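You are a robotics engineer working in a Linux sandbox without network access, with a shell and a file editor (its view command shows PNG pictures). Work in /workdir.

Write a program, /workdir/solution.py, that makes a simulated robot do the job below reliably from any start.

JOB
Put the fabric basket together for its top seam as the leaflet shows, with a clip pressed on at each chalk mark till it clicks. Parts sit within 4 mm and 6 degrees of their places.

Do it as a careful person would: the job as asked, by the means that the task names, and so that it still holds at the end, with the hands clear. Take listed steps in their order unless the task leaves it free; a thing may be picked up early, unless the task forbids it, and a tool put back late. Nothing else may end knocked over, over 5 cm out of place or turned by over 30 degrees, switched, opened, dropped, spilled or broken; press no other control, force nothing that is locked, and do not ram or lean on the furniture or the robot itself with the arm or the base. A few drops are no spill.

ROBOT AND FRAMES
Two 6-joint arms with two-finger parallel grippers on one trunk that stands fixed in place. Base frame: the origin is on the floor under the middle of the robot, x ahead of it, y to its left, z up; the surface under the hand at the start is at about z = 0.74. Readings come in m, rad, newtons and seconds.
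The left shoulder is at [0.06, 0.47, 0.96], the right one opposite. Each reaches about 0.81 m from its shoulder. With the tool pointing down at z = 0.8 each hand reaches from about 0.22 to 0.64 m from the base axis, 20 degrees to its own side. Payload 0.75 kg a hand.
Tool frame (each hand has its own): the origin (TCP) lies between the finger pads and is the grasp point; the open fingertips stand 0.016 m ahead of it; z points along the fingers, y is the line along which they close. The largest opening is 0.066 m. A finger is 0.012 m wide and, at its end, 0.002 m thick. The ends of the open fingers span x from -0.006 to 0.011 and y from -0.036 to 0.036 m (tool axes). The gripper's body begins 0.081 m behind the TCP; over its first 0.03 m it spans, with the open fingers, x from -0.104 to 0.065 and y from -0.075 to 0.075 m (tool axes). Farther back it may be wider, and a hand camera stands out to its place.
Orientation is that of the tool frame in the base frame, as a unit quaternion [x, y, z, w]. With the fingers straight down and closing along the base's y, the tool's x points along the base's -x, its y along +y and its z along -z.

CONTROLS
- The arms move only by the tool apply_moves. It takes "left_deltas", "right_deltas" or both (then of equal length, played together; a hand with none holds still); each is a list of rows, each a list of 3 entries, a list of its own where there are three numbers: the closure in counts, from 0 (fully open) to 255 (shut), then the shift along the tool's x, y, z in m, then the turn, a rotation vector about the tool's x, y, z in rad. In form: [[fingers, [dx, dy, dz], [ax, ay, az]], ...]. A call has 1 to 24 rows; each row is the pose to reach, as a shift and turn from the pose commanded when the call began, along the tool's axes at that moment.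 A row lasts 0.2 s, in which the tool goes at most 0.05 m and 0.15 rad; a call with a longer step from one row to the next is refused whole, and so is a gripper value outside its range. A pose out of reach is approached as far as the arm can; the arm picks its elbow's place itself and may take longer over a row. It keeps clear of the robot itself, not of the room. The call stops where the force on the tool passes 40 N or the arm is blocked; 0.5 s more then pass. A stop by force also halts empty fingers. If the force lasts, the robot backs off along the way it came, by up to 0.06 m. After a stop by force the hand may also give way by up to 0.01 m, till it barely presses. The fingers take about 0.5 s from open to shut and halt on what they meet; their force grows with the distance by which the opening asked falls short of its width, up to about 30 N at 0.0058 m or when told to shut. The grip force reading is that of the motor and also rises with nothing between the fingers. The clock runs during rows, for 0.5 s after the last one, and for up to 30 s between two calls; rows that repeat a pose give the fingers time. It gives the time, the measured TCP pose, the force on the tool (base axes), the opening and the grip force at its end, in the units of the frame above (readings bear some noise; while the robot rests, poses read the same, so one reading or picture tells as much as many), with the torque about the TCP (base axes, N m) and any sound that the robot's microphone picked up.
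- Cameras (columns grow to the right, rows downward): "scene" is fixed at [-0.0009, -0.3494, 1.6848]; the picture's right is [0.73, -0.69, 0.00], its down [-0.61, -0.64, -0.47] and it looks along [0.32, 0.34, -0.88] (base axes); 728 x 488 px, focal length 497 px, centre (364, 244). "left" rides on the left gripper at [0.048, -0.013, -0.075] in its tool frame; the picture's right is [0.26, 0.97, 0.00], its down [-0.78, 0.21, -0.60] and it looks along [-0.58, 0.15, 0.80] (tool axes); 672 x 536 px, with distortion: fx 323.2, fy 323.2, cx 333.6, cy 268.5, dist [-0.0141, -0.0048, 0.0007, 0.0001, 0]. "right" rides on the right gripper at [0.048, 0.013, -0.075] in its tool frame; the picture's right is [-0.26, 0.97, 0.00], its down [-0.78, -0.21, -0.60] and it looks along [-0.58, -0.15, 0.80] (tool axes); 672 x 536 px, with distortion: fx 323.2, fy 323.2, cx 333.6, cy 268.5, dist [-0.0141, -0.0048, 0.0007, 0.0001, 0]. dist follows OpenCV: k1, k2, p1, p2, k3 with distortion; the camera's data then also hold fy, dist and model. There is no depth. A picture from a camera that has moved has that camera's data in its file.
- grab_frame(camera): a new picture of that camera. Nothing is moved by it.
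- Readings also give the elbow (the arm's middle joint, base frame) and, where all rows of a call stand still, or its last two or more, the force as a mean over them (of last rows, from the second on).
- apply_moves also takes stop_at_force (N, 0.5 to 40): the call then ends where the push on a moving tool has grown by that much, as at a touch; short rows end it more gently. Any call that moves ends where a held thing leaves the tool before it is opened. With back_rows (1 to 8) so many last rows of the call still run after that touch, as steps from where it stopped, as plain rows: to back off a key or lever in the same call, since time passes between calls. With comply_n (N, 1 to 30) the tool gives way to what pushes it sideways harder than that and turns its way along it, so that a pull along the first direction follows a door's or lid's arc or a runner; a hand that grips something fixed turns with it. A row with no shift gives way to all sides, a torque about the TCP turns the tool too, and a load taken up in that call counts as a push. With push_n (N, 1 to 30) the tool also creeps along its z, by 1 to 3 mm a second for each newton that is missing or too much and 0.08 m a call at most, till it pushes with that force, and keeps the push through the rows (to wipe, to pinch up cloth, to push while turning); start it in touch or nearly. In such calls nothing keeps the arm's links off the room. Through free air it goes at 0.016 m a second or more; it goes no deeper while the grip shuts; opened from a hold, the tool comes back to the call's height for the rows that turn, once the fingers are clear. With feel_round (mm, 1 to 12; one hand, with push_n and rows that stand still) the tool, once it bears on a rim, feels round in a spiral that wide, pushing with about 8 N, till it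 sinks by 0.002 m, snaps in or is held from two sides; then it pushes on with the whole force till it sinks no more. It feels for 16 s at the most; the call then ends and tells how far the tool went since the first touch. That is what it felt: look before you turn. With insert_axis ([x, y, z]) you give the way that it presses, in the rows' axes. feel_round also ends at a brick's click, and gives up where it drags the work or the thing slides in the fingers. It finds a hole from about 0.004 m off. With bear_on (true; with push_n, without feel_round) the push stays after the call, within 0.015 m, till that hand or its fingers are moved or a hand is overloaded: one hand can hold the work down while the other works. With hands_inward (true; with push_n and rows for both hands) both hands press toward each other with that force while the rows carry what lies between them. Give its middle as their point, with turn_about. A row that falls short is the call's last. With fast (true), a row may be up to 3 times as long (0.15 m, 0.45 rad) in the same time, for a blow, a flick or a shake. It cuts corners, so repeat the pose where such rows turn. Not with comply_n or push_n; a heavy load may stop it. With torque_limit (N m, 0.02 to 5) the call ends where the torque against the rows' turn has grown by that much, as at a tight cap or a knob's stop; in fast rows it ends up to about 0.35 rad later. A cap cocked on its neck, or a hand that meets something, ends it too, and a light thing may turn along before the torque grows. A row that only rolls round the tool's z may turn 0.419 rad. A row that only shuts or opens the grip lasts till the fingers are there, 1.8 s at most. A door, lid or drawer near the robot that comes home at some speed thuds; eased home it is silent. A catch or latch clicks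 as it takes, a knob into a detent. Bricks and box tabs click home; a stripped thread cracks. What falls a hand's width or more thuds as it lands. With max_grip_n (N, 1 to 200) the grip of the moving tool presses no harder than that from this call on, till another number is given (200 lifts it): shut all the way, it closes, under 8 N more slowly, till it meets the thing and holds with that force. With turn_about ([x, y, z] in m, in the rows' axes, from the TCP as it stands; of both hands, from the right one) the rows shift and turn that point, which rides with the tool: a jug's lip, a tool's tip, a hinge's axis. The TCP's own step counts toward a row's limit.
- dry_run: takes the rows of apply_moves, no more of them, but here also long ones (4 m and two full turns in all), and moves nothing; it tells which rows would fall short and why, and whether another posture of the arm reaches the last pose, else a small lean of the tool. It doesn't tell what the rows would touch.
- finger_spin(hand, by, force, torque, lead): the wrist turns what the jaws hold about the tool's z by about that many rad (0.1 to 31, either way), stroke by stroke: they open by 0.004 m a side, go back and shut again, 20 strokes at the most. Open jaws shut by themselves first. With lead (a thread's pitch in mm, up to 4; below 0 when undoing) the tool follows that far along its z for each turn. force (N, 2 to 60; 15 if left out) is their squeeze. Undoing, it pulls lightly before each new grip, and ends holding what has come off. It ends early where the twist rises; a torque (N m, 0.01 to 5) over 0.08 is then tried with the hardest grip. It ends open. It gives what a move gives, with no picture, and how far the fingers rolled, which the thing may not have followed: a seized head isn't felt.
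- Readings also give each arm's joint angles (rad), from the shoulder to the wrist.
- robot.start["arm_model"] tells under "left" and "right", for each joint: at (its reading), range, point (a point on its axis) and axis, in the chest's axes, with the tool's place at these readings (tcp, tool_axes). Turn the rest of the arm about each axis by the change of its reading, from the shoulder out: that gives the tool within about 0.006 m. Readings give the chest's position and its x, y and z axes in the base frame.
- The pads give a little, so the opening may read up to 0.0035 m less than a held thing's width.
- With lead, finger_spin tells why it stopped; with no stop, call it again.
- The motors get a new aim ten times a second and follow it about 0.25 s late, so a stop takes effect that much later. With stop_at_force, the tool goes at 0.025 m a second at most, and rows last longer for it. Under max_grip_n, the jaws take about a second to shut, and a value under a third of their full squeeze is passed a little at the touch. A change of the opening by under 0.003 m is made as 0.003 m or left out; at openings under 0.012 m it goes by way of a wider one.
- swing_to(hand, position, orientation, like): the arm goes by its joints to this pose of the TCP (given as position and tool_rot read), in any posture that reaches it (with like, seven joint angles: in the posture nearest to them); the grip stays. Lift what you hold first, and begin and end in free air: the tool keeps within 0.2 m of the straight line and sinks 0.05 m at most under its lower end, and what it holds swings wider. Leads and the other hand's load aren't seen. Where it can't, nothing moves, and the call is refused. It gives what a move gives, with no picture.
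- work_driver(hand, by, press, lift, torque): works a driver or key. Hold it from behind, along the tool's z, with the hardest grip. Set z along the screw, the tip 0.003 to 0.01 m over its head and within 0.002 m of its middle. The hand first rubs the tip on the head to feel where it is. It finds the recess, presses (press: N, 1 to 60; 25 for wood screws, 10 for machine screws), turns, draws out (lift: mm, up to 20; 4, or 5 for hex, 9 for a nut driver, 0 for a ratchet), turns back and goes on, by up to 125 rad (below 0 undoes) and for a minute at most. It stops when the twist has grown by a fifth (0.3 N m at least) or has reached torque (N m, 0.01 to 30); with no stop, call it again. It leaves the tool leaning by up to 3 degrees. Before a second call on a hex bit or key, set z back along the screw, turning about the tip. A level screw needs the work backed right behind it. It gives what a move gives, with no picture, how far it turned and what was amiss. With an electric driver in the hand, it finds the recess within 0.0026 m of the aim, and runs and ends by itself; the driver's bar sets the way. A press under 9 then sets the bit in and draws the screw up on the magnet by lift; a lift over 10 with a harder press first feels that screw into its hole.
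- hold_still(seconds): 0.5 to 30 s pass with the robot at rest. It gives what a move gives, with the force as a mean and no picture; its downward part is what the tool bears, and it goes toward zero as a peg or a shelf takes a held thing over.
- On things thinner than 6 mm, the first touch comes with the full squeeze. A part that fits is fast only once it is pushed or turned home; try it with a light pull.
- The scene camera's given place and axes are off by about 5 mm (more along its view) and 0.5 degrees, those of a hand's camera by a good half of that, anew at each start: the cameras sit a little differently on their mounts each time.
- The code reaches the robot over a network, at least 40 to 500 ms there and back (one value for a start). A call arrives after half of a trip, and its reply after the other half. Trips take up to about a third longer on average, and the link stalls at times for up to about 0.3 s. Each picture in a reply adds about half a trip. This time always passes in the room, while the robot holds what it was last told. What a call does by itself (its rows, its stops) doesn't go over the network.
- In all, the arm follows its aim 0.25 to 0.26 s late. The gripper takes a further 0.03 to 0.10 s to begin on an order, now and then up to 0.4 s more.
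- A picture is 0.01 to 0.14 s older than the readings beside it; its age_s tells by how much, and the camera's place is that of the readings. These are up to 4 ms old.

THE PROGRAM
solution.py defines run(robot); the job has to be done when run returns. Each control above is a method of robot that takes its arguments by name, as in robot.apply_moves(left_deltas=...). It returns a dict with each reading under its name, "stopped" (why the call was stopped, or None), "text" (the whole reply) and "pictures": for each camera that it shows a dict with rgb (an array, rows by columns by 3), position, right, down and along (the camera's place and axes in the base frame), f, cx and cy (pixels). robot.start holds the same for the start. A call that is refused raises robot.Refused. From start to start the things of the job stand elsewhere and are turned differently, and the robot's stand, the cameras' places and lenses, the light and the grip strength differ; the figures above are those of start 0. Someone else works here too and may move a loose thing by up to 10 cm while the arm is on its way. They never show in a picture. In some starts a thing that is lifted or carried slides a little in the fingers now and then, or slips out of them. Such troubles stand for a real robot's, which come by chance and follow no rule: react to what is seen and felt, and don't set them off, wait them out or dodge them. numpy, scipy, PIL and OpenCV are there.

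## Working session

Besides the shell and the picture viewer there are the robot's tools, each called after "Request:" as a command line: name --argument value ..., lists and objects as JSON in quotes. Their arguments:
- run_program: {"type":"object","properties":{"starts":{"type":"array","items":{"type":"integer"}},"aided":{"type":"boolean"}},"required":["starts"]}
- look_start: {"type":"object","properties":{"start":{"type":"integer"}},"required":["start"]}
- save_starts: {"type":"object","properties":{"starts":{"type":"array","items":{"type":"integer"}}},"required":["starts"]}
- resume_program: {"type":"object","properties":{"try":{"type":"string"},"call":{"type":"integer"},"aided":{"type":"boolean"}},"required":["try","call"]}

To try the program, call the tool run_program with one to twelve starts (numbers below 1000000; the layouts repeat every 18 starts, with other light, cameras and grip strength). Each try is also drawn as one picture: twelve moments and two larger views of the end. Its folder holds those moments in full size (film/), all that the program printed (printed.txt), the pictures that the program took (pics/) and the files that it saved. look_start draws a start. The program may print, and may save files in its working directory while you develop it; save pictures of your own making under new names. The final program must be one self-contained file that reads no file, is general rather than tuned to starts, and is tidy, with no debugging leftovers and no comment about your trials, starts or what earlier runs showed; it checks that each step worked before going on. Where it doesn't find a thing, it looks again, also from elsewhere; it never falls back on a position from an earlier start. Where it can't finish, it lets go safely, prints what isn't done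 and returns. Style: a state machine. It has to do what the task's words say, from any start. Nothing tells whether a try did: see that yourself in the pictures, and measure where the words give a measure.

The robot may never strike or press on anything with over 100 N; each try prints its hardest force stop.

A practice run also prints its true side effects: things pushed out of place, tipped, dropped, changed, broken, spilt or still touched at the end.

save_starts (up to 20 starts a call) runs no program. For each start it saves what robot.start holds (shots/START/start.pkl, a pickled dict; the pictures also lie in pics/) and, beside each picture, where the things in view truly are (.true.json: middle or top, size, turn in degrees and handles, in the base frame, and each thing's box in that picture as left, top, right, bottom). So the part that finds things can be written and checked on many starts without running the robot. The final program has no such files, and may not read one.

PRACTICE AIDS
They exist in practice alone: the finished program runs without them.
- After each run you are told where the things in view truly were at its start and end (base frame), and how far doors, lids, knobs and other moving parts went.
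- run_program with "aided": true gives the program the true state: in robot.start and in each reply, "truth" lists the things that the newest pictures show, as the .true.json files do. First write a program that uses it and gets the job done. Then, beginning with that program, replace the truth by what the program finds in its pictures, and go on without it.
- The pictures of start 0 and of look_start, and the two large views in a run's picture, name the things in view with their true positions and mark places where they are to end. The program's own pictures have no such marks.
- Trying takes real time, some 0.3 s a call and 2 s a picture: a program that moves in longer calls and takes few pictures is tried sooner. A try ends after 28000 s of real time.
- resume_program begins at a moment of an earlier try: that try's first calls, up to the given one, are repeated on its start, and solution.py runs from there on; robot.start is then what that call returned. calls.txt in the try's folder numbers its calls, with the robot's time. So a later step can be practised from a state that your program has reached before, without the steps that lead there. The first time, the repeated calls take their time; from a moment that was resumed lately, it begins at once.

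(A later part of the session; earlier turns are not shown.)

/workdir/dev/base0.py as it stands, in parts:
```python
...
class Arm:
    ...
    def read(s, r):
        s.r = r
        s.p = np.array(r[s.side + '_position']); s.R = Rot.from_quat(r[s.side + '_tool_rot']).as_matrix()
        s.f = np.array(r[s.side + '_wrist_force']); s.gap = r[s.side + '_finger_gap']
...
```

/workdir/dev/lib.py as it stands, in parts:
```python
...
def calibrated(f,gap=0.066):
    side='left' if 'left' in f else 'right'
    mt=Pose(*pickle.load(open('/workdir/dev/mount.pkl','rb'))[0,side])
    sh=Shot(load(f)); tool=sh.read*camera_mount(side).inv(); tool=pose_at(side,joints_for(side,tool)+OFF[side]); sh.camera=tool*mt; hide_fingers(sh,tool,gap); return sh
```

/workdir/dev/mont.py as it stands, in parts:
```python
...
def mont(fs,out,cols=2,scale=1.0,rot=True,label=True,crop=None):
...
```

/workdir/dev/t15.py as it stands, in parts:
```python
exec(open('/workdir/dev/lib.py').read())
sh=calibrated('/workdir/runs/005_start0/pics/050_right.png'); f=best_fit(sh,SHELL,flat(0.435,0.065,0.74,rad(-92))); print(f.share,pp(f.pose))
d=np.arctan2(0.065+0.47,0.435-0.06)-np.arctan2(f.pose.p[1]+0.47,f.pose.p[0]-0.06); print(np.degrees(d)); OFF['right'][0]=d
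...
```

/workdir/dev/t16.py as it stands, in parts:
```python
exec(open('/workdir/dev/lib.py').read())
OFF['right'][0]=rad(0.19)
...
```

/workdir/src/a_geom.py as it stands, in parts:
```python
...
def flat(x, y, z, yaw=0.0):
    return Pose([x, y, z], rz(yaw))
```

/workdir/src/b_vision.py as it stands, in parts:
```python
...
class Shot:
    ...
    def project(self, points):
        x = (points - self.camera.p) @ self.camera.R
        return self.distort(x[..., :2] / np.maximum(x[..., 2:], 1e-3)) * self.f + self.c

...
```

```bash
cd /workdir; cat dev/mk.sh dev/xlib.py dev/lib.py dev/mont.py dev/zoom.py dev/x3.py
```

```text
#!/bin/bash
cd /workdir; cat src/[a-f]_*.py dev/xlib.py "$@" > solution.py; python -c "import ast;ast.parse(open('solution.py').read())"; wc -l solution.py


import pickle, time
np.set_printoptions(precision=2, suppress=True, linewidth=200)
def pp(T): return f"{T.p*1000} yaw {np.degrees(T.yaw):.1f} lean {np.degrees(T.R[:2,2])}"
NDRAW=[0]
def draw(shot, fits, name, k=2):
    im = cv2.resize(shot.rgb[:, :, ::-1].astype(np.uint8), None, fx=k, fy=k, interpolation=cv2.INTER_CUBIC)
    for f in fits:
        if not hasattr(f, 'debug'): continue
        for a, g in zip(f.debug[0], f.debug[2]):
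            cv2.circle(im, tuple(((a + 0.5) * k * 16 - 8).astype(int).tolist()), 18, (0, 255, 0) if g else (255, 0, 255), -1, cv2.LINE_AA, 4)
    NDRAW[0]+=1
    cv2.imwrite(f'd{NDRAW[0]:03d}_{name}.jpg',im)
    m=shot.maps; shot.maps={}; rgb=shot.rgb; shot.rgb=rgb.astype(np.uint8); free=shot.free; shot.free=free.astype(np.uint8)
    pickle.dump((dict(shot.__dict__,camera=(shot.camera.p,shot.camera.R),read=None),[(f.pose.p,f.pose.R) for f in fits]),open(f'd{NDRAW[0]:03d}_{name}.pkl','wb')); shot.maps=m; shot.rgb=rgb; shot.free=free
def truth(robot,name,r=None):
    r=r or robot.start
    return [flat(t['centre'][0],t['centre'][1],t['foot_top_z'][0],rad(t['yaw'])) for t in r['truth'] if t['name']==name]
def tell(robot,names):
    r=robot.grab_frame(camera='scene')
    for t in r['truth']:
        if any(n in t['name'] for n in names): print('   TRUE',t['name'],t['centre'],t['yaw'],t['tilt'],t['foot_top_z'])
def best_fit(shot,model,T,prior=(0.015,)*3+(0.04,)*3,others=()):
    return fit_outline(shot,model,T,prior,(30,14,6),others=others)
import json, glob, pickle, sys, os, time
for _f in sorted(glob.glob('/workdir/src/[a-e]_*.py')): exec(compile(open(_f).read(), _f, 'exec'))
np.set_printoptions(precision=2, suppress=True, linewidth=220)
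sys.path.insert(0,'/workdir/dev')
from mont import mont
def load(f):
    p = json.load(open(f.replace('.png', '.json'))); p['rgb'] = cv2.imread(f)[:, :, ::-1].copy(); return p
def draw(shot, fit, k=2, crop=True, pad=25):
    im = cv2.resize(shot.rgb[:, :, ::-1].astype(np.uint8), None, fx=k, fy=k, interpolation=cv2.INTER_CUBIC)
    fits = fit if isinstance(fit, list) else [fit]; allp=[]
    for f in fits:
        if not hasattr(f, 'debug'): continue
        now, goal, good = f.debug[:3]; allp.append(now)
        for a, g in zip(now, good):
            cv2.circle(im, tuple(((a + 0.5) * k * 16 - 8).astype(int).tolist()), 18, (0, 255, 0) if g else (255, 0, 255), -1, cv2.LINE_AA, 4)
    if crop and allp:
        now=np.vstack(allp); lo = np.maximum((now.min(0) - pad) * k, 0).astype(int); hi = ((now.max(0) + pad) * k).astype(int)
        im = im[lo[1]:hi[1], lo[0]:hi[0]]
    return im
def tile(ims, out='/workdir/v/a.png', cols=3, size=(620,500), rot=True):
    o=[]
    for i in ims:
        s=min(size[0]/i.shape[1],size[1]/i.shape[0]); o.append(cv2.resize(i,None,fx=s,fy=s,interpolation=cv2.INTER_AREA if s<1 else cv2.INTER_CUBIC))
    mont(o,out,cols,1.0,rot)
def things(s):
    T={}
    for c in ['scene','left','right']:
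        for t in json.load(open(f'/workdir/shots/{s}/pics/000_{c}.true.json'))['things']: T[(t['name'],tuple(t['centre']))]=t
    return list(T.values())
def true_pose(t): return flat(t['centre'][0],t['centre'][1],t['foot_top_z'][0],rad(t['yaw']))
def pp(T): return f"{T.p*1000} yaw {np.degrees(T.yaw):.1f} lean {np.degrees(T.R[:2,2])}"
def mounted(f, side, mt, gap=0.066):
    p=load(f); sh=Shot(p); tool=sh.read*camera_mount(side).inv(); sh.camera=tool*mt; hide_fingers(sh,tool,gap); return sh
def best_fit(shot,model,T,prior=(0.015,)*3+(0.04,)*3,others=()):
    return fit_outline(shot,model,T,prior,(30,14,6),others=others)
def refine(make,x,steps,shots,its=3):
    x=np.array(x,float)
    def cost(x,keep=False):
        m=make(*x); c=[]
        for s in shots:
            f=fit_outline(s[0],m,s[1],(0.03,)*3+(0.1,)*3,reaches=())
            c.append(np.mean(np.minimum(f.debug[4]**2,2.5)))
            if keep: s[1]=f.pose
        return np.mean(c)
    cost(x,True); c0=cost(x,True); print(c0)
    for it in range(its):
        for i,st in enumerate(steps):
            if not st: continue
            e=np.eye(len(x))[i]*st; a,b=cost(x-e),cost(x+e); cur=a+b-2*c0
            t=np.clip((a-b)/(2*cur),-2,2) if cur>0 else np.sign(a-b)
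            c=cost(x+t*e)
            if c<c0: x=x+t*e; c0=c
        c0=cost(x,True); print(x,c0,flush=True)
    return x
def undraw(f):
    d,P=pickle.load(open(f,'rb')); sh=Shot.__new__(Shot); sh.__dict__=d; sh.rgb=sh.rgb.astype(np.float32); sh.free=sh.free.astype(np.float32); sh.camera=Pose(*d['camera'])
    return sh,[Pose(*p) for p in P]
def rectify(shot,T,xr,yr,z,k=16,plane='xy',grid=5):
    xs=np.arange(xr[0],xr[1],1/k); ys=np.arange(yr[1],yr[0],-1/k); X,Y=np.meshgrid(xs,ys); Z=np.full_like(X,z)
    P=np.stack({'xy':[X,Y,Z],'xz':[X,Z,Y],'yz':[Z,X,Y]}[plane],-1)/1000
    at=shot.project(T(P)).astype(np.float32)
    im=cv2.remap(shot.rgb[:,:,::-1].astype(np.uint8),at,None,cv2.INTER_CUBIC); im=((im/255.)**0.75*255).astype(np.uint8)
    for x in range(int(np.ceil(xr[0])),int(xr[1])):
        u=int((x-xr[0])*k); cv2.line(im,(u,0),(u,12 if x%grid==0 else 5),(0,255,255))
        if x%grid==0: cv2.putText(im,str(x),(u-10,26),0,0.4,(0,255,255)); 
    for y in range(int(np.ceil(yr[0])),int(yr[1])):
        v=int((yr[1]-y)*k); cv2.line(im,(0,v),(12 if y%grid==0 else 5,v),(0,255,255))
        if y%grid==0: cv2.putText(im,str(y),(14,v+4),0,0.4,(0,255,255))
    for x in range(int(np.ceil(xr[0])),int(xr[1])):
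        for y in range(int(np.ceil(yr[0])),int(yr[1])):
            if x%grid==0 and y%grid==0: cv2.circle(im,(int((x-xr[0])*k),int((yr[1]-y)*k)),1,(0,255,255),-1)
    return im

OFF={'right':rad([0,-0.24,0.82,-1.88,0.15,-1.91]),'left':rad([0,0.2,-0.3,-1.4,-1.24,-0.45])}
def calibrated(f,gap=0.066):
    side='left' if 'left' in f else 'right'
    mt=Pose(*pickle.load(open('/workdir/dev/mount.pkl','rb'))[0,side])
    sh=Shot(load(f)); tool=sh.read*camera_mount(side).inv(); tool=pose_at(side,joints_for(side,tool)+OFF[side]); sh.camera=tool*mt; hide_fingers(sh,tool,gap); return sh
import cv2,sys,numpy as np
def mont(fs,out,cols=2,scale=1.0,rot=True,label=True,crop=None):
    ims=[]
    for f in fs:
        i=cv2.imread(f) if isinstance(f,str) else f
        if crop: i=i[crop[1]:crop[3],crop[0]:crop[2]]
        if rot and not (isinstance(f,str) and 'scene' in f): i=cv2.rotate(i,cv2.ROTATE_180)
        i=cv2.resize(i,None,fx=scale,fy=scale,interpolation=cv2.INTER_CUBIC if scale>1 else cv2.INTER_AREA)
        if label and isinstance(f,str): cv2.putText(i,f.split('/')[-1][:-4],(5,18),0,0.55,(0,255,255),2)
        ims.append(i)
    H=max(i.shape[0] for i in ims);W=max(i.shape[1] for i in ims)
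    rows=(len(ims)+cols-1)//cols
    M=np.zeros((H*rows,W*cols,3),np.uint8)
    for k,i in enumerate(ims): M[k//cols*H:k//cols*H+i.shape[0],k%cols*W:k%cols*W+i.shape[1]]=i
    cv2.imwrite(out,M)
if __name__=='__main__':
    import argparse
    a=argparse.ArgumentParser();a.add_argument('fs',nargs='+');a.add_argument('-c',type=int,default=2);a.add_argument('-s',type=float,default=1);a.add_argument('-o',default='v/a.png');a.add_argument('-n',action='store_true');a.add_argument('--crop',default=None)
    a=a.parse_args();mont(a.fs,a.o,a.c,a.s,not a.n,crop=[int(x) for x in a.crop.split(',')] if a.crop else None)
import cv2,sys,numpy as np
sys.path.insert(0,'/workdir/dev')
from mont import mont
# args: file:x0,y0,x1,y1 (in rotated coordinates) ...
ims=[]
S=int(sys.argv[1]); cols=int(sys.argv[2])
for a in sys.argv[3:]:
    f,b=a.split(':'); b=[int(x) for x in b.split(',')]
    i=cv2.imread(f)
    if 'scene' not in f and 'film' not in f: i=cv2.rotate(i,cv2.ROTATE_180)
    i=i[b[1]:b[3],b[0]:b[2]]; s=S/max(i.shape[:2])
    ims.append(cv2.resize(i,None,fx=s,fy=s,interpolation=cv2.INTER_CUBIC))
mont(ims,'/workdir/v/a.png',cols,1.0,False)


def run(robot):
    L,R=Arm(robot,'left'),Arm(robot,'right')
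    SH,LI=shell_model(),lining_model(89,64,96,2.5,2.7,2,10,7,95,0.8)
    S,=truth(robot,'basket shell'); N,=truth(robot,'striped lining')
    for A in (L,R): A.learn_mount(robot.start['pictures'][A.side])
    for y,t,d in ((0,0,0.25),(-90,0,0.25),(-45,-25,0.3),(0,-25,0.22)):
        L.travel(L.view(S([0,0,0.05]),d,rad(y),rad(t))); sh=L.look(); f=best_fit(sh,SH,S); S=L.learn(sh,f.pose,0.74,'shell')
        print('shell',f.share,f.count,pp(S),np.degrees(L.offset))
    for y,t,d in ((0,0,0.25),(-90,0,0.25),(90,10,0.25),(-20,15,0.2)):
        L.travel(L.view(N([0,0,0.05]),d,rad(y),rad(t))); sh=L.look(); f=best_fit(sh,LI,N,(0.015,0.015,0.001,0.004,0.004,0.05)); N=f.pose; N=flat(*N.p[:2],0.748,N.yaw)
        print('lining',f.share,f.count,pp(f.pose)); draw(sh,[f],'lining')
    # grip the left short wall
    hold=Pose([-0.0877,0,0.086],rz(rad(90))@DOWN)
    G=N*hold; print(L.leeway(G),L.leeway(S*hold),L.leeway((S*hold).shifted(0,0,0.13)))
    L.fingers(0.03); L.travel(G.shifted(0,0,0.05)); print(L.arrive(G,rise=0.03))
    L.fingers(0); sh=L.look(); hold=N.inv()*L.now; print(pp(hold))
    R.travel(R.view(S([0.095,-0.07,0.1]),0.17,rad(70),rad(-30)))
    L.line(G.shifted(0,0,0.13),step=0.015)
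    L.travel((S*hold).shifted(0,0,0.125),0.96,0.02)
    def both():
        r=robot.grab_frame(camera='scene'); return truth(robot,'basket shell',r)[0],truth(robot,'striped lining',r)[0]
    S0=S; T0,_=both()
    for dx,dy,dyaw in ((0,2,0),(0,-2,0),(2,0,0),(-2,0,0),(0,0,1),(2,2,0),(-2,-2,0),(0,0,0)):
        T1,_=both(); S=flat(*(S0.p+T1.p-T0.p),S0.yaw+T1.yaw-T0.yaw)
        T=S*flat(dx/1000,dy/1000,0,rad(dyaw))
        L.arrive(T*Pose([0,0,0.106])*hold,point=hold.inv().p)
        a,b=both(); print('---',dx,dy,dyaw,pp(S.inv()*L.now*hold.inv()),'true',(a.inv()*b).p*1000)
        L.line(T*Pose([0,0,0.086])*hold,step=0.002); a2,b=both(); print(pp(S.inv()*L.now*hold.inv()),L.force,'true',(a2.inv()*b).p*1000,'shell moved',(a.inv()*a2).p*1000)
        if dx or dy or dyaw: L.line(S*Pose([0,0,0.13])*hold,step=0.02)
    L.line(S*Pose([0,0,0.028])*hold,step=0.004);  tell(robot,['lining','shell'])
    L.fingers(0.025); tell(robot,['lining','shell'])
    L.line(L.goal.shifted(0,0,0.06)); L.fingers(1); tell(robot,['lining','shell'])
    R.travel(Pose([0.35,-0.35,1.0],DOWN))
    for P,y,t,d in (((0,0,0.1),-60,15,0.2),((-0.08,-0.06,0.1),-45,15,0.11),((-0.08,0.06,0.1),-45,15,0.11),((0,-0.06,0.1),-90,22,0.11),((-0.09,0,0.1),0,22,0.11)):
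        try: L.travel(L.view(S(P),d,rad(y),rad(t)),0.9); draw(L.look(),[],'in')
        except Blocked as e: print(e)
```

View /workdir/start0/pics/000_scene.png

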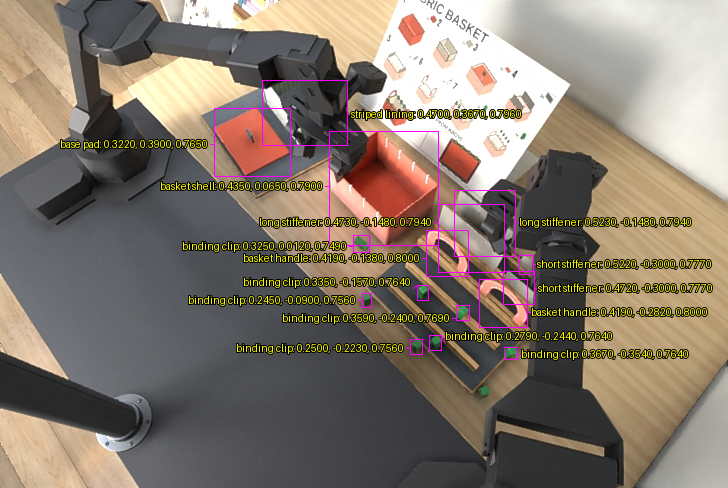

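```bash
cd /workdir; ls runs/003_start0/pics runs/005_start0/pics runs/012_start0 runs/007_start0; cat shots/0/pics/000_scene.true.json | head -c 3500
```

```text
runs/003_start0/pics:
000_left.json
000_left.png
000_right.json
000_right.png
000_scene.json
000_scene.png
002_left.json
002_left.png
004_left.json
004_left.png
006_left.json
006_left.png
009_left.json
009_left.png
011_left.json
011_left.png
013_left.json
013_left.png
016_right.json
016_right.png
018_right.json
018_right.png
020_right.json
020_right.png
022_right.json
022_right.png
025_right.json
025_right.png
027_right.json
027_right.png
029_right.json
029_right.png
030_scene.json
030_scene.png

runs/005_start0/pics:
000_left.json
000_left.png
000_right.json
000_right.png
000_scene.json
000_scene.png
003_left.json
003_left.png
005_left.json
005_left.png
008_left.json
008_left.png
011_left.json
011_left.png
013_left.json
013_left.png
015_left.json
015_left.png
018_left.json
018_left.png
020_left.json
020_left.png
024_left.json
024_left.png
026_left.json
026_left.png
028_left.json
028_left.png
031_left.json
031_left.png
035_right.json
035_right.png
037_right.json
037_right.png
041_right.json
041_right.png
044_right.json
044_right.png
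046_right.json
046_right.png
050_right.json
050_right.png
053_right.json
053_right.png
055_right.json
055_right.png
056_scene.json
056_scene.png

runs/007_start0:
calls.txt
film
film.png
log.pkl
pics
printed.txt
solution.py

runs/012_start0:
calls.txt
d001_lining.jpg
d001_lining.pkl
d002_lining.jpg
d002_lining.pkl
d003_lining.jpg
d003_lining.pkl
d004_lining.jpg
d004_lining.pkl
d005_in.jpg
d005_in.pkl
d006_in.jpg
d006_in.pkl
d007_in.jpg
d007_in.pkl
d008_in.jpg
d008_in.pkl
d009_in.jpg
d009_in.pkl
film
film.png
pics
printed.txt
solution.py
{"time_s": 0.0, "things": [{"name": "basket shell", "centre": [0.435, 0.065, 0.79], "size": [0.19, 0.14, 0.1], "yaw": -92.0, "tilt": 0, "foot_top_z": [0.74, 0.84], "box": [329, 131, 438, 245]}, {"name": "striped lining", "centre": [0.47, 0.367, 0.796], "size": [0.183, 0.133, 0.096], "yaw": -99.0, "tilt": 0, "foot_top_z": [0.748, 0.844], "box": [262, 80, 347, 145]}, {"name": "base pad", "centre": [0.322, 0.39, 0.765], "size": [0.167, 0.117, 0.034], "yaw": -99.0, "tilt": 0, "foot_top_z": [0.748, 0.782], "box": [214, 108, 290, 176]}, {"name": "long stiffener", "centre": [0.523, -0.148, 0.794], "size": [0.154, 0.002, 0.092], "yaw": -90.0, "tilt": 1, "foot_top_z": [0.748, 0.84], "box": [454, 190, 515, 256]}, {"name": "short stiffener", "centre": [0.522, -0.3, 0.777], "size": [0.104, 0.002, 0.058], "yaw": -90.0, "tilt": 0, "foot_top_z": [0.748, 0.806], "box": [519, 255, 533, 274]}, {"name": "basket handle", "centre": [0.419, -0.138, 0.8], "size": [0.104, 0.002, 0.104], "yaw": -90.0, "tilt": 0, "foot_top_z": [0.748, 0.852], "box": [426, 230, 468, 276]}, {"name": "long stiffener", "centre": [0.473, -0.148, 0.794], "size": [0.154, 0.002, 0.092], "yaw": -90.0, "tilt": 1, "foot_top_z": [0.748, 0.84], "box": [438, 204, 504, 272]}, {"name": "short stiffener",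 "centre": [0.472, -0.3, 0.777], "size": [0.104, 0.002, 0.058], "yaw": -90.0, "tilt": 0, "foot_top_z": [0.748, 0.806], "box": [503, 271, 534, 304]}, {"name": "basket handle", "centre": [0.419, -0.282, 0.8], "size": [0.104, 0.002, 0.104], "yaw": -90.0, "tilt": 0, "foot_top_z": [0.748, 0.852], "box": [479, 279, 527, 327]}, {"name": "binding clip", "centre": [0.325, 0.012, 0.749], "size": [0.014, 0.016, 0.033], "yaw": -173.0, "tilt": 99, "foot_top_z": [0.738, 0.759], "box": [353, 235, 369, 252]}, {"name": "binding clip", "centre": [0.335, -0.157, 0.764], "size": [0.014, 0.016, 0.033], "yaw": 87.0, "tilt": 0, "foot_top_z": [0.748, 0.781], "box": [417, 285, 428, 300]}, {"name": "binding clip", "centre": [0.359, -0.24, 0.769], "size": [0.014, 0.016, 0.033], "yaw": -90.0, "tilt": 0, "foot_top_z": [0.753, 0.786], "box": [456, 305, 469, 320]}, {"name": "binding clip", "centre": [0.367, -0.354, 0.764], "size": [0.014, 0.016, 0.033], "yaw": 47.0, "tilt": 0, "foot_top_z": [0.748, 0.781], "box": [504, 347, 517, 359]}, {"name": "binding clip", "centre": [0.245, -0.09, 0.756], "size": [0.014, 0.016, 0.033], "yaw": -21.0, "tilt": 0, "foot_top_z": [0.74, 0.773], "box": [362, 293, 371, 307]}, {"name": "binding clip", "centre": [0.25, -0.223, 0.756], "size": [0.014, 0.016, 0.033], "yaw": 94.0, "tilt": 0, "foot_top_z": [0.74, 0.773], "box": [410, 339, 422, 354]}, {"name": "binding clip", "centre": [0.279, -0.244, 0.764], "size": [0.014, 0.016, 0.033], "yaw": -5.0, "tilt": 0, "foot_top_z": [0.748, 0.781], "box": [429, 335, 441, 350]}]}
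```

```bash
cd /workdir; python dev/mont.py runs/003_start0/pics/0{16,18,20,22,25,27}_right.png -c 3 -s 0.9
```

```text
(no output)
```

View /workdir/v/a.png

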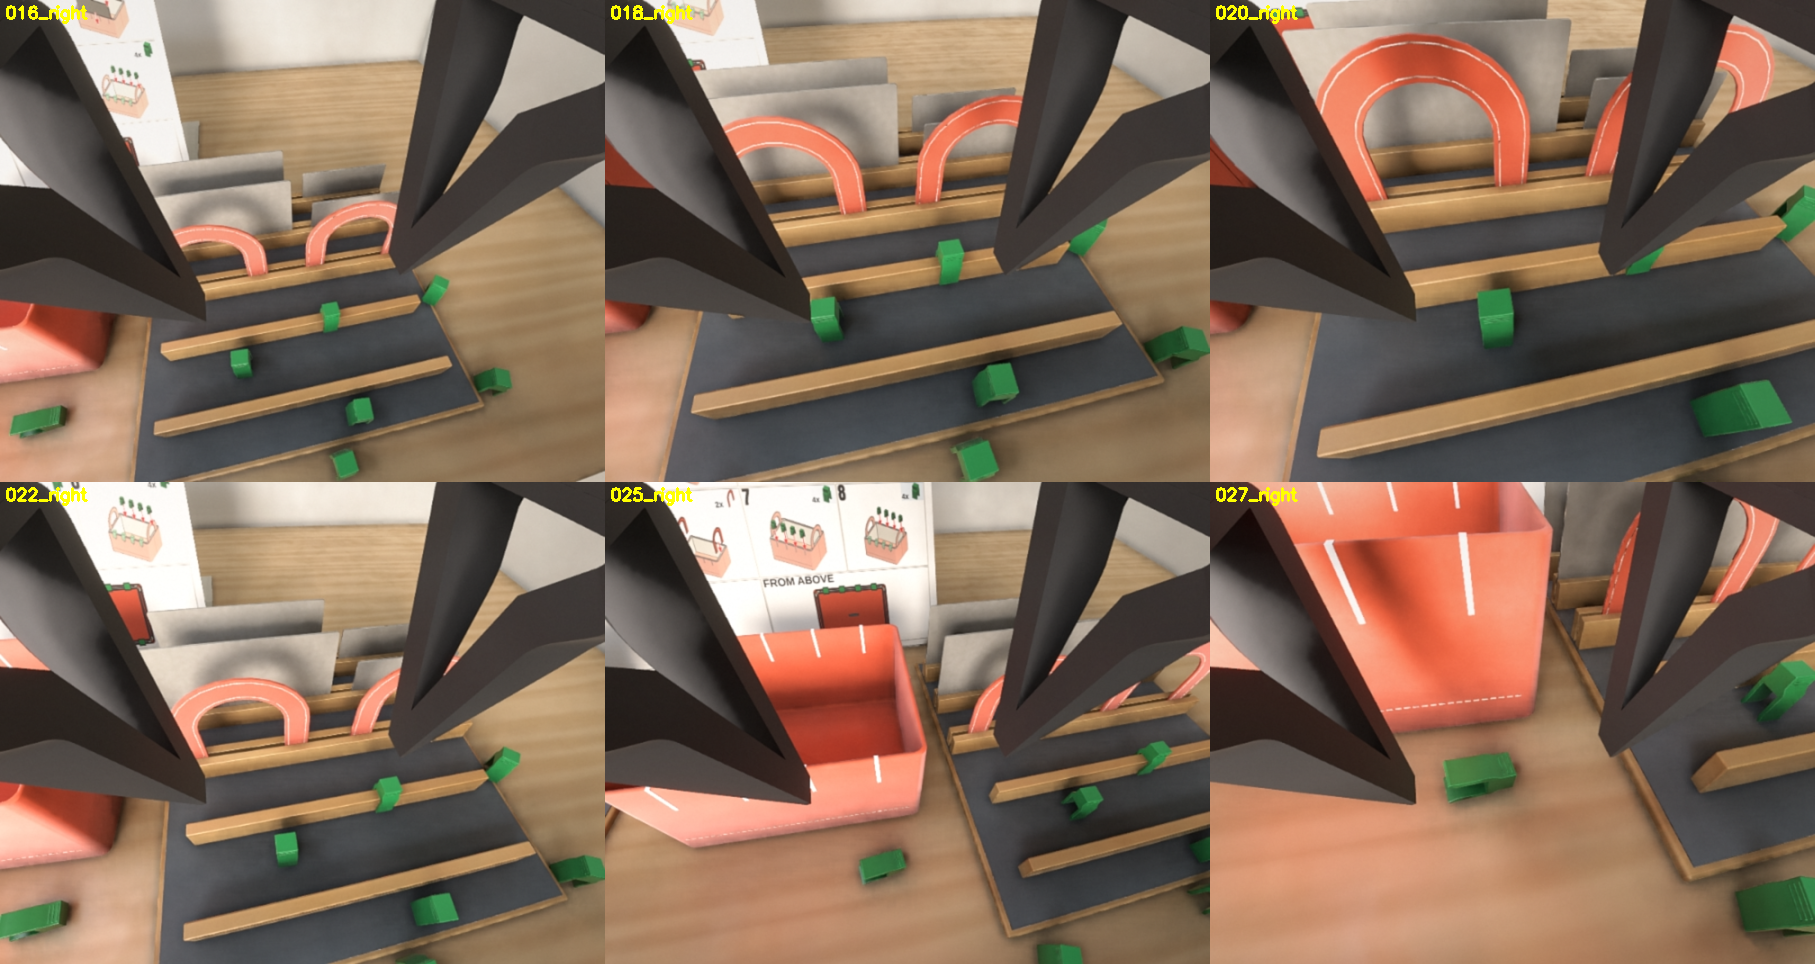

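```bash
cd /workdir; python dev/mont.py runs/005_start0/pics/0{35,37,41,44,46,50,53,55}_right.png -c 4 -s 0.7; cp v/a.png v/b.png;  python dev/mont.py runs/005_start0/pics/0{03,05,08,11,13,15,18,20,24,26,28,31}_left.png -c 4 -s 0.7
```

```text
(no output)
```

View /workdir/v/a.png

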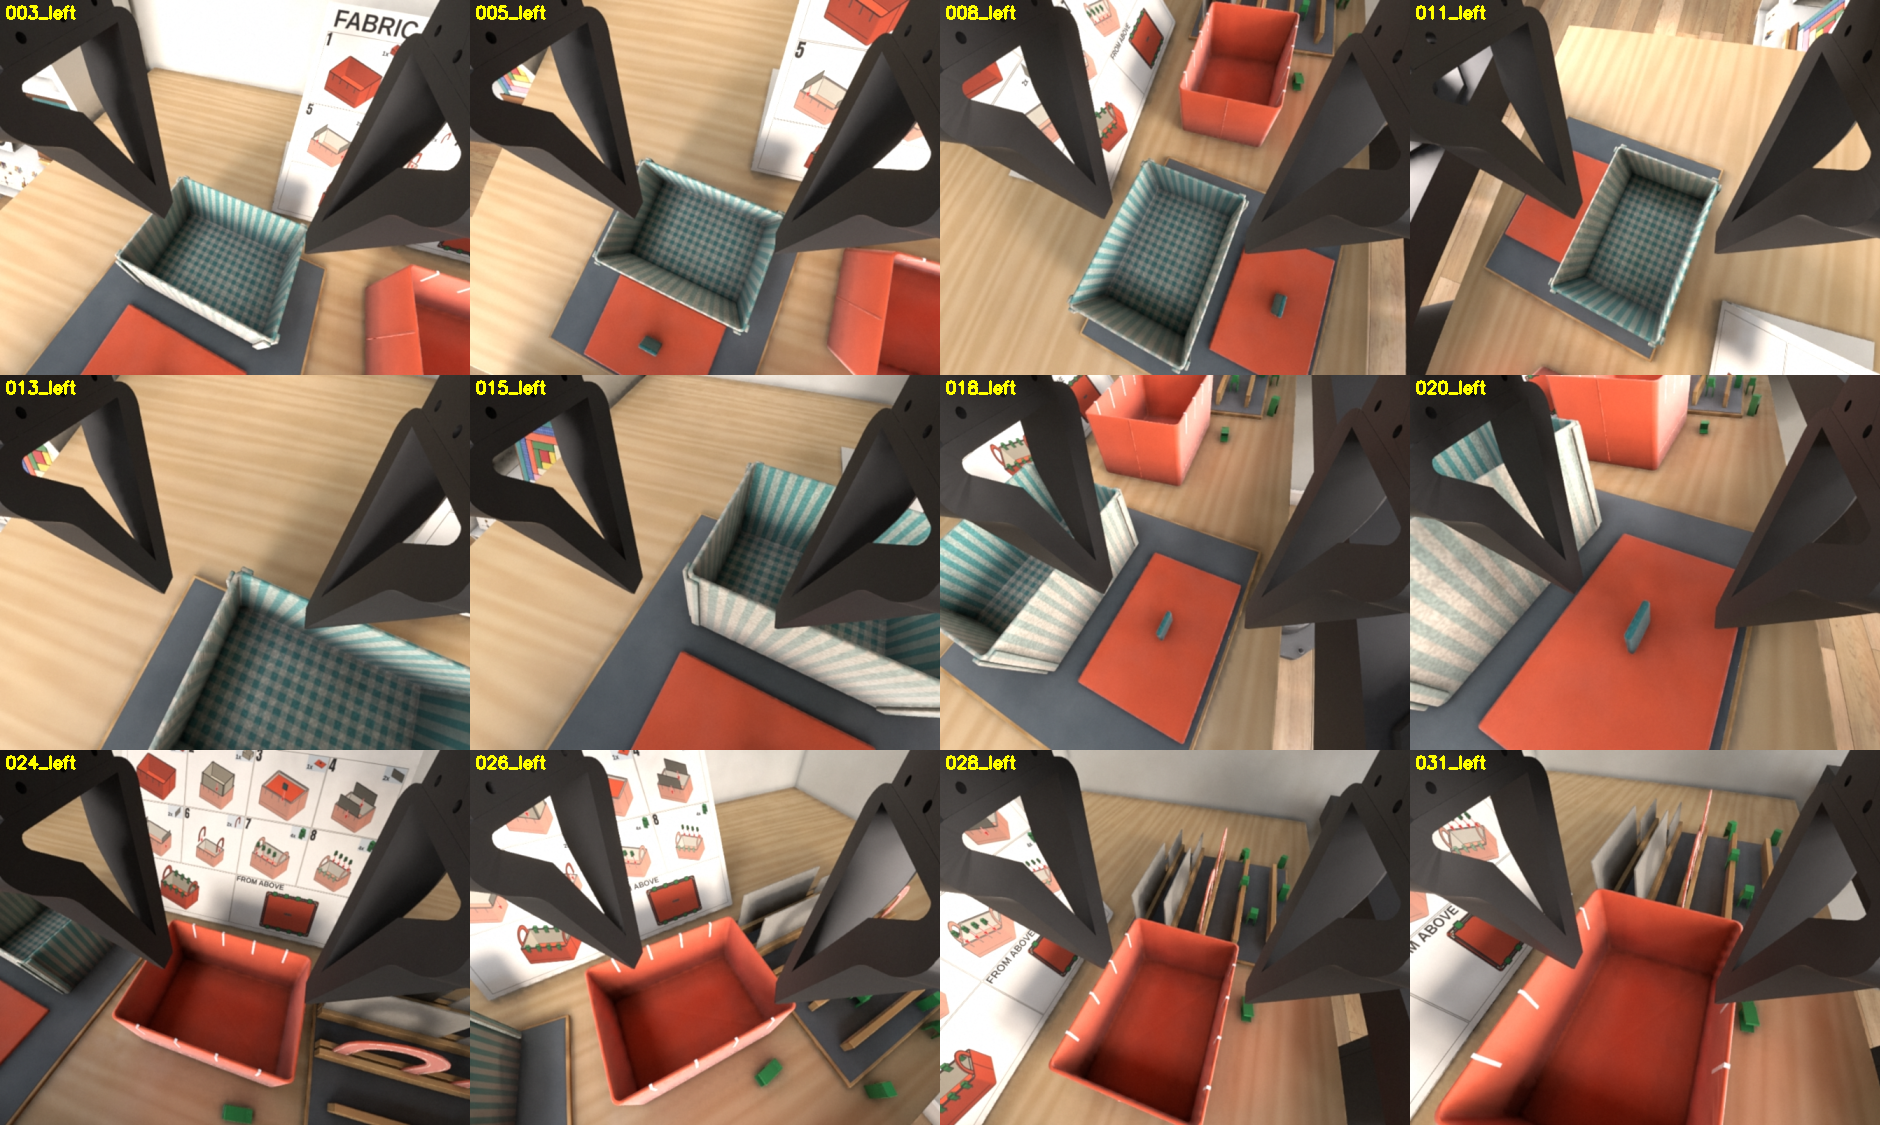

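View /workdir/v/b.png

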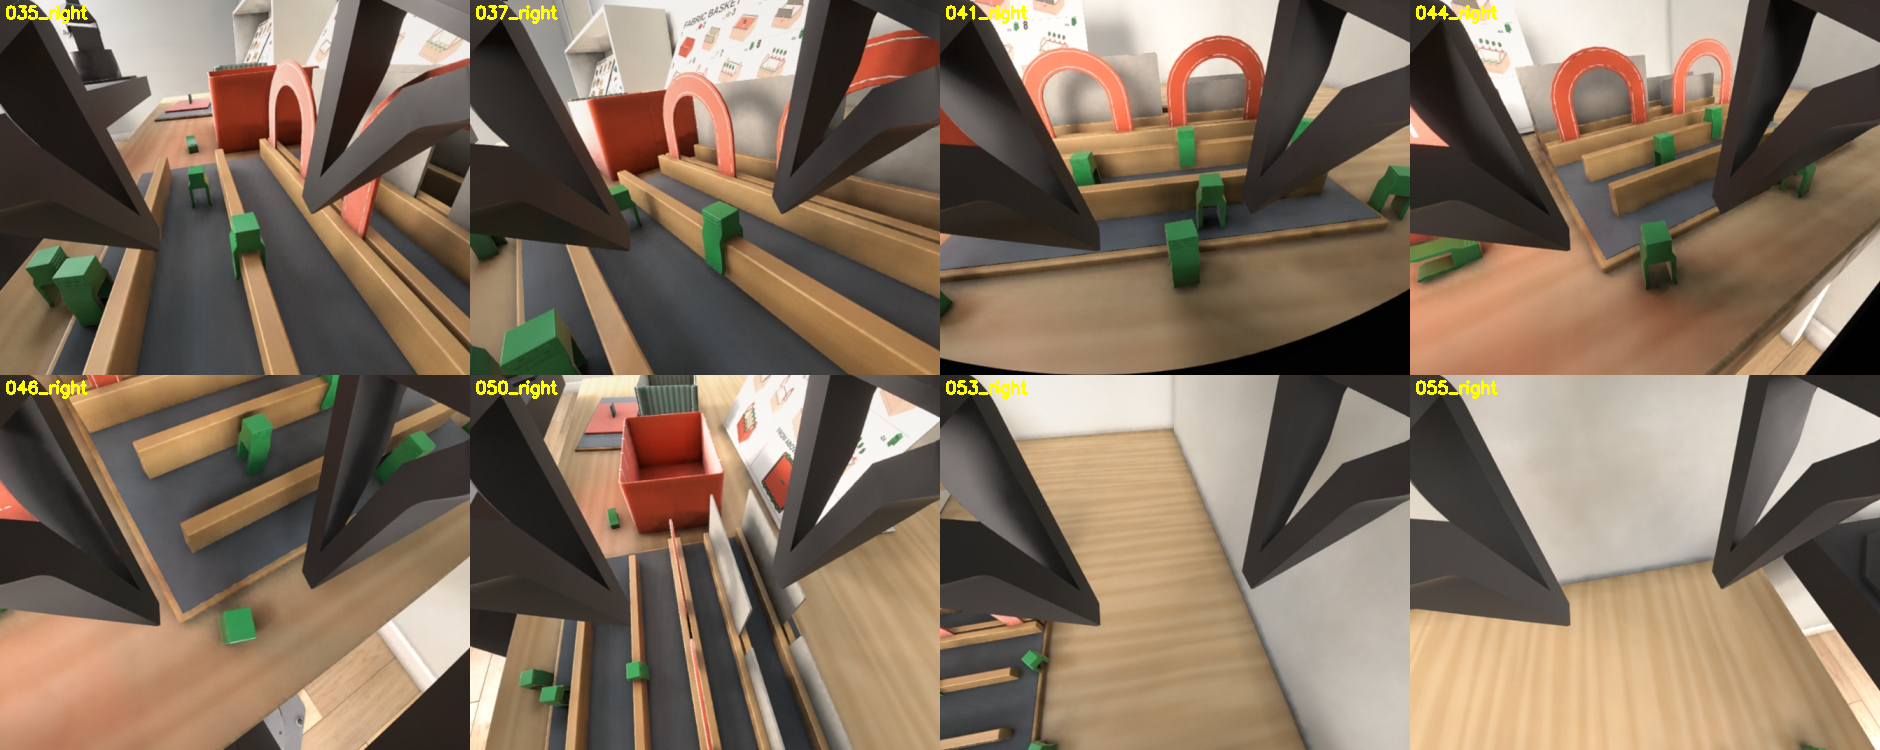

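```bash
cd /workdir; cat > dev/t20.py <<'E'
exec(open('/workdir/dev/lib.py').read())
def rect(shot,T,xr,yr,z,k=3):
    xs=np.arange(xr[0],xr[1],1/k); ys=np.arange(yr[1],yr[0],-1/k); X,Y=np.meshgrid(xs,ys); Z=np.full_like(X,z)
    at=shot.project(T(np.stack([X,Y,Z],-1)/1000)).astype(np.float32)
    im=cv2.remap(shot.rgb[:,:,::-1].astype(np.uint8),at,None,cv2.INTER_CUBIC)
    for x in range(-200,201,20):
        u=int((x-xr[0])*k); cv2.putText(im,str(x),(u-10,14),0,0.4,(0,255,255))
        for y in range(-200,201,20):
            v=int((yr[1]-y)*k); cv2.circle(im,(u,v),1,(0,255,255),-1)
            if x==0: cv2.putText(im,str(y),(2,v+4),0,0.4,(0,255,255))
    return im
T=flat(0.407,-0.21,0.74)
a=calibrated('runs/003_start0/pics/016_right.png'); b=calibrated('runs/005_start0/pics/050_right.png')
mont([rect(a,T,(-170,170),(-170,170),8,2.6),rect(b,T,(-170,170),(-170,170),8,2.6),rect(a,T,(-170,170),(-170,170),31,2.6),rect(b,T,(-170,170),(-170,170),31,2.6)],'v/a.png',2,1,False)
E
python dev/t20.py; grep -h "board\|mat" runs/012_start0/printed.txt | head; cat runs/007_start0/calls.txt | head -5
```

```text
1 1.6 s apply_moves
2 4.6 s apply_moves
3 5.9 s apply_moves
4 6.0 s grab_frame
5 7.7 s apply_moves
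```

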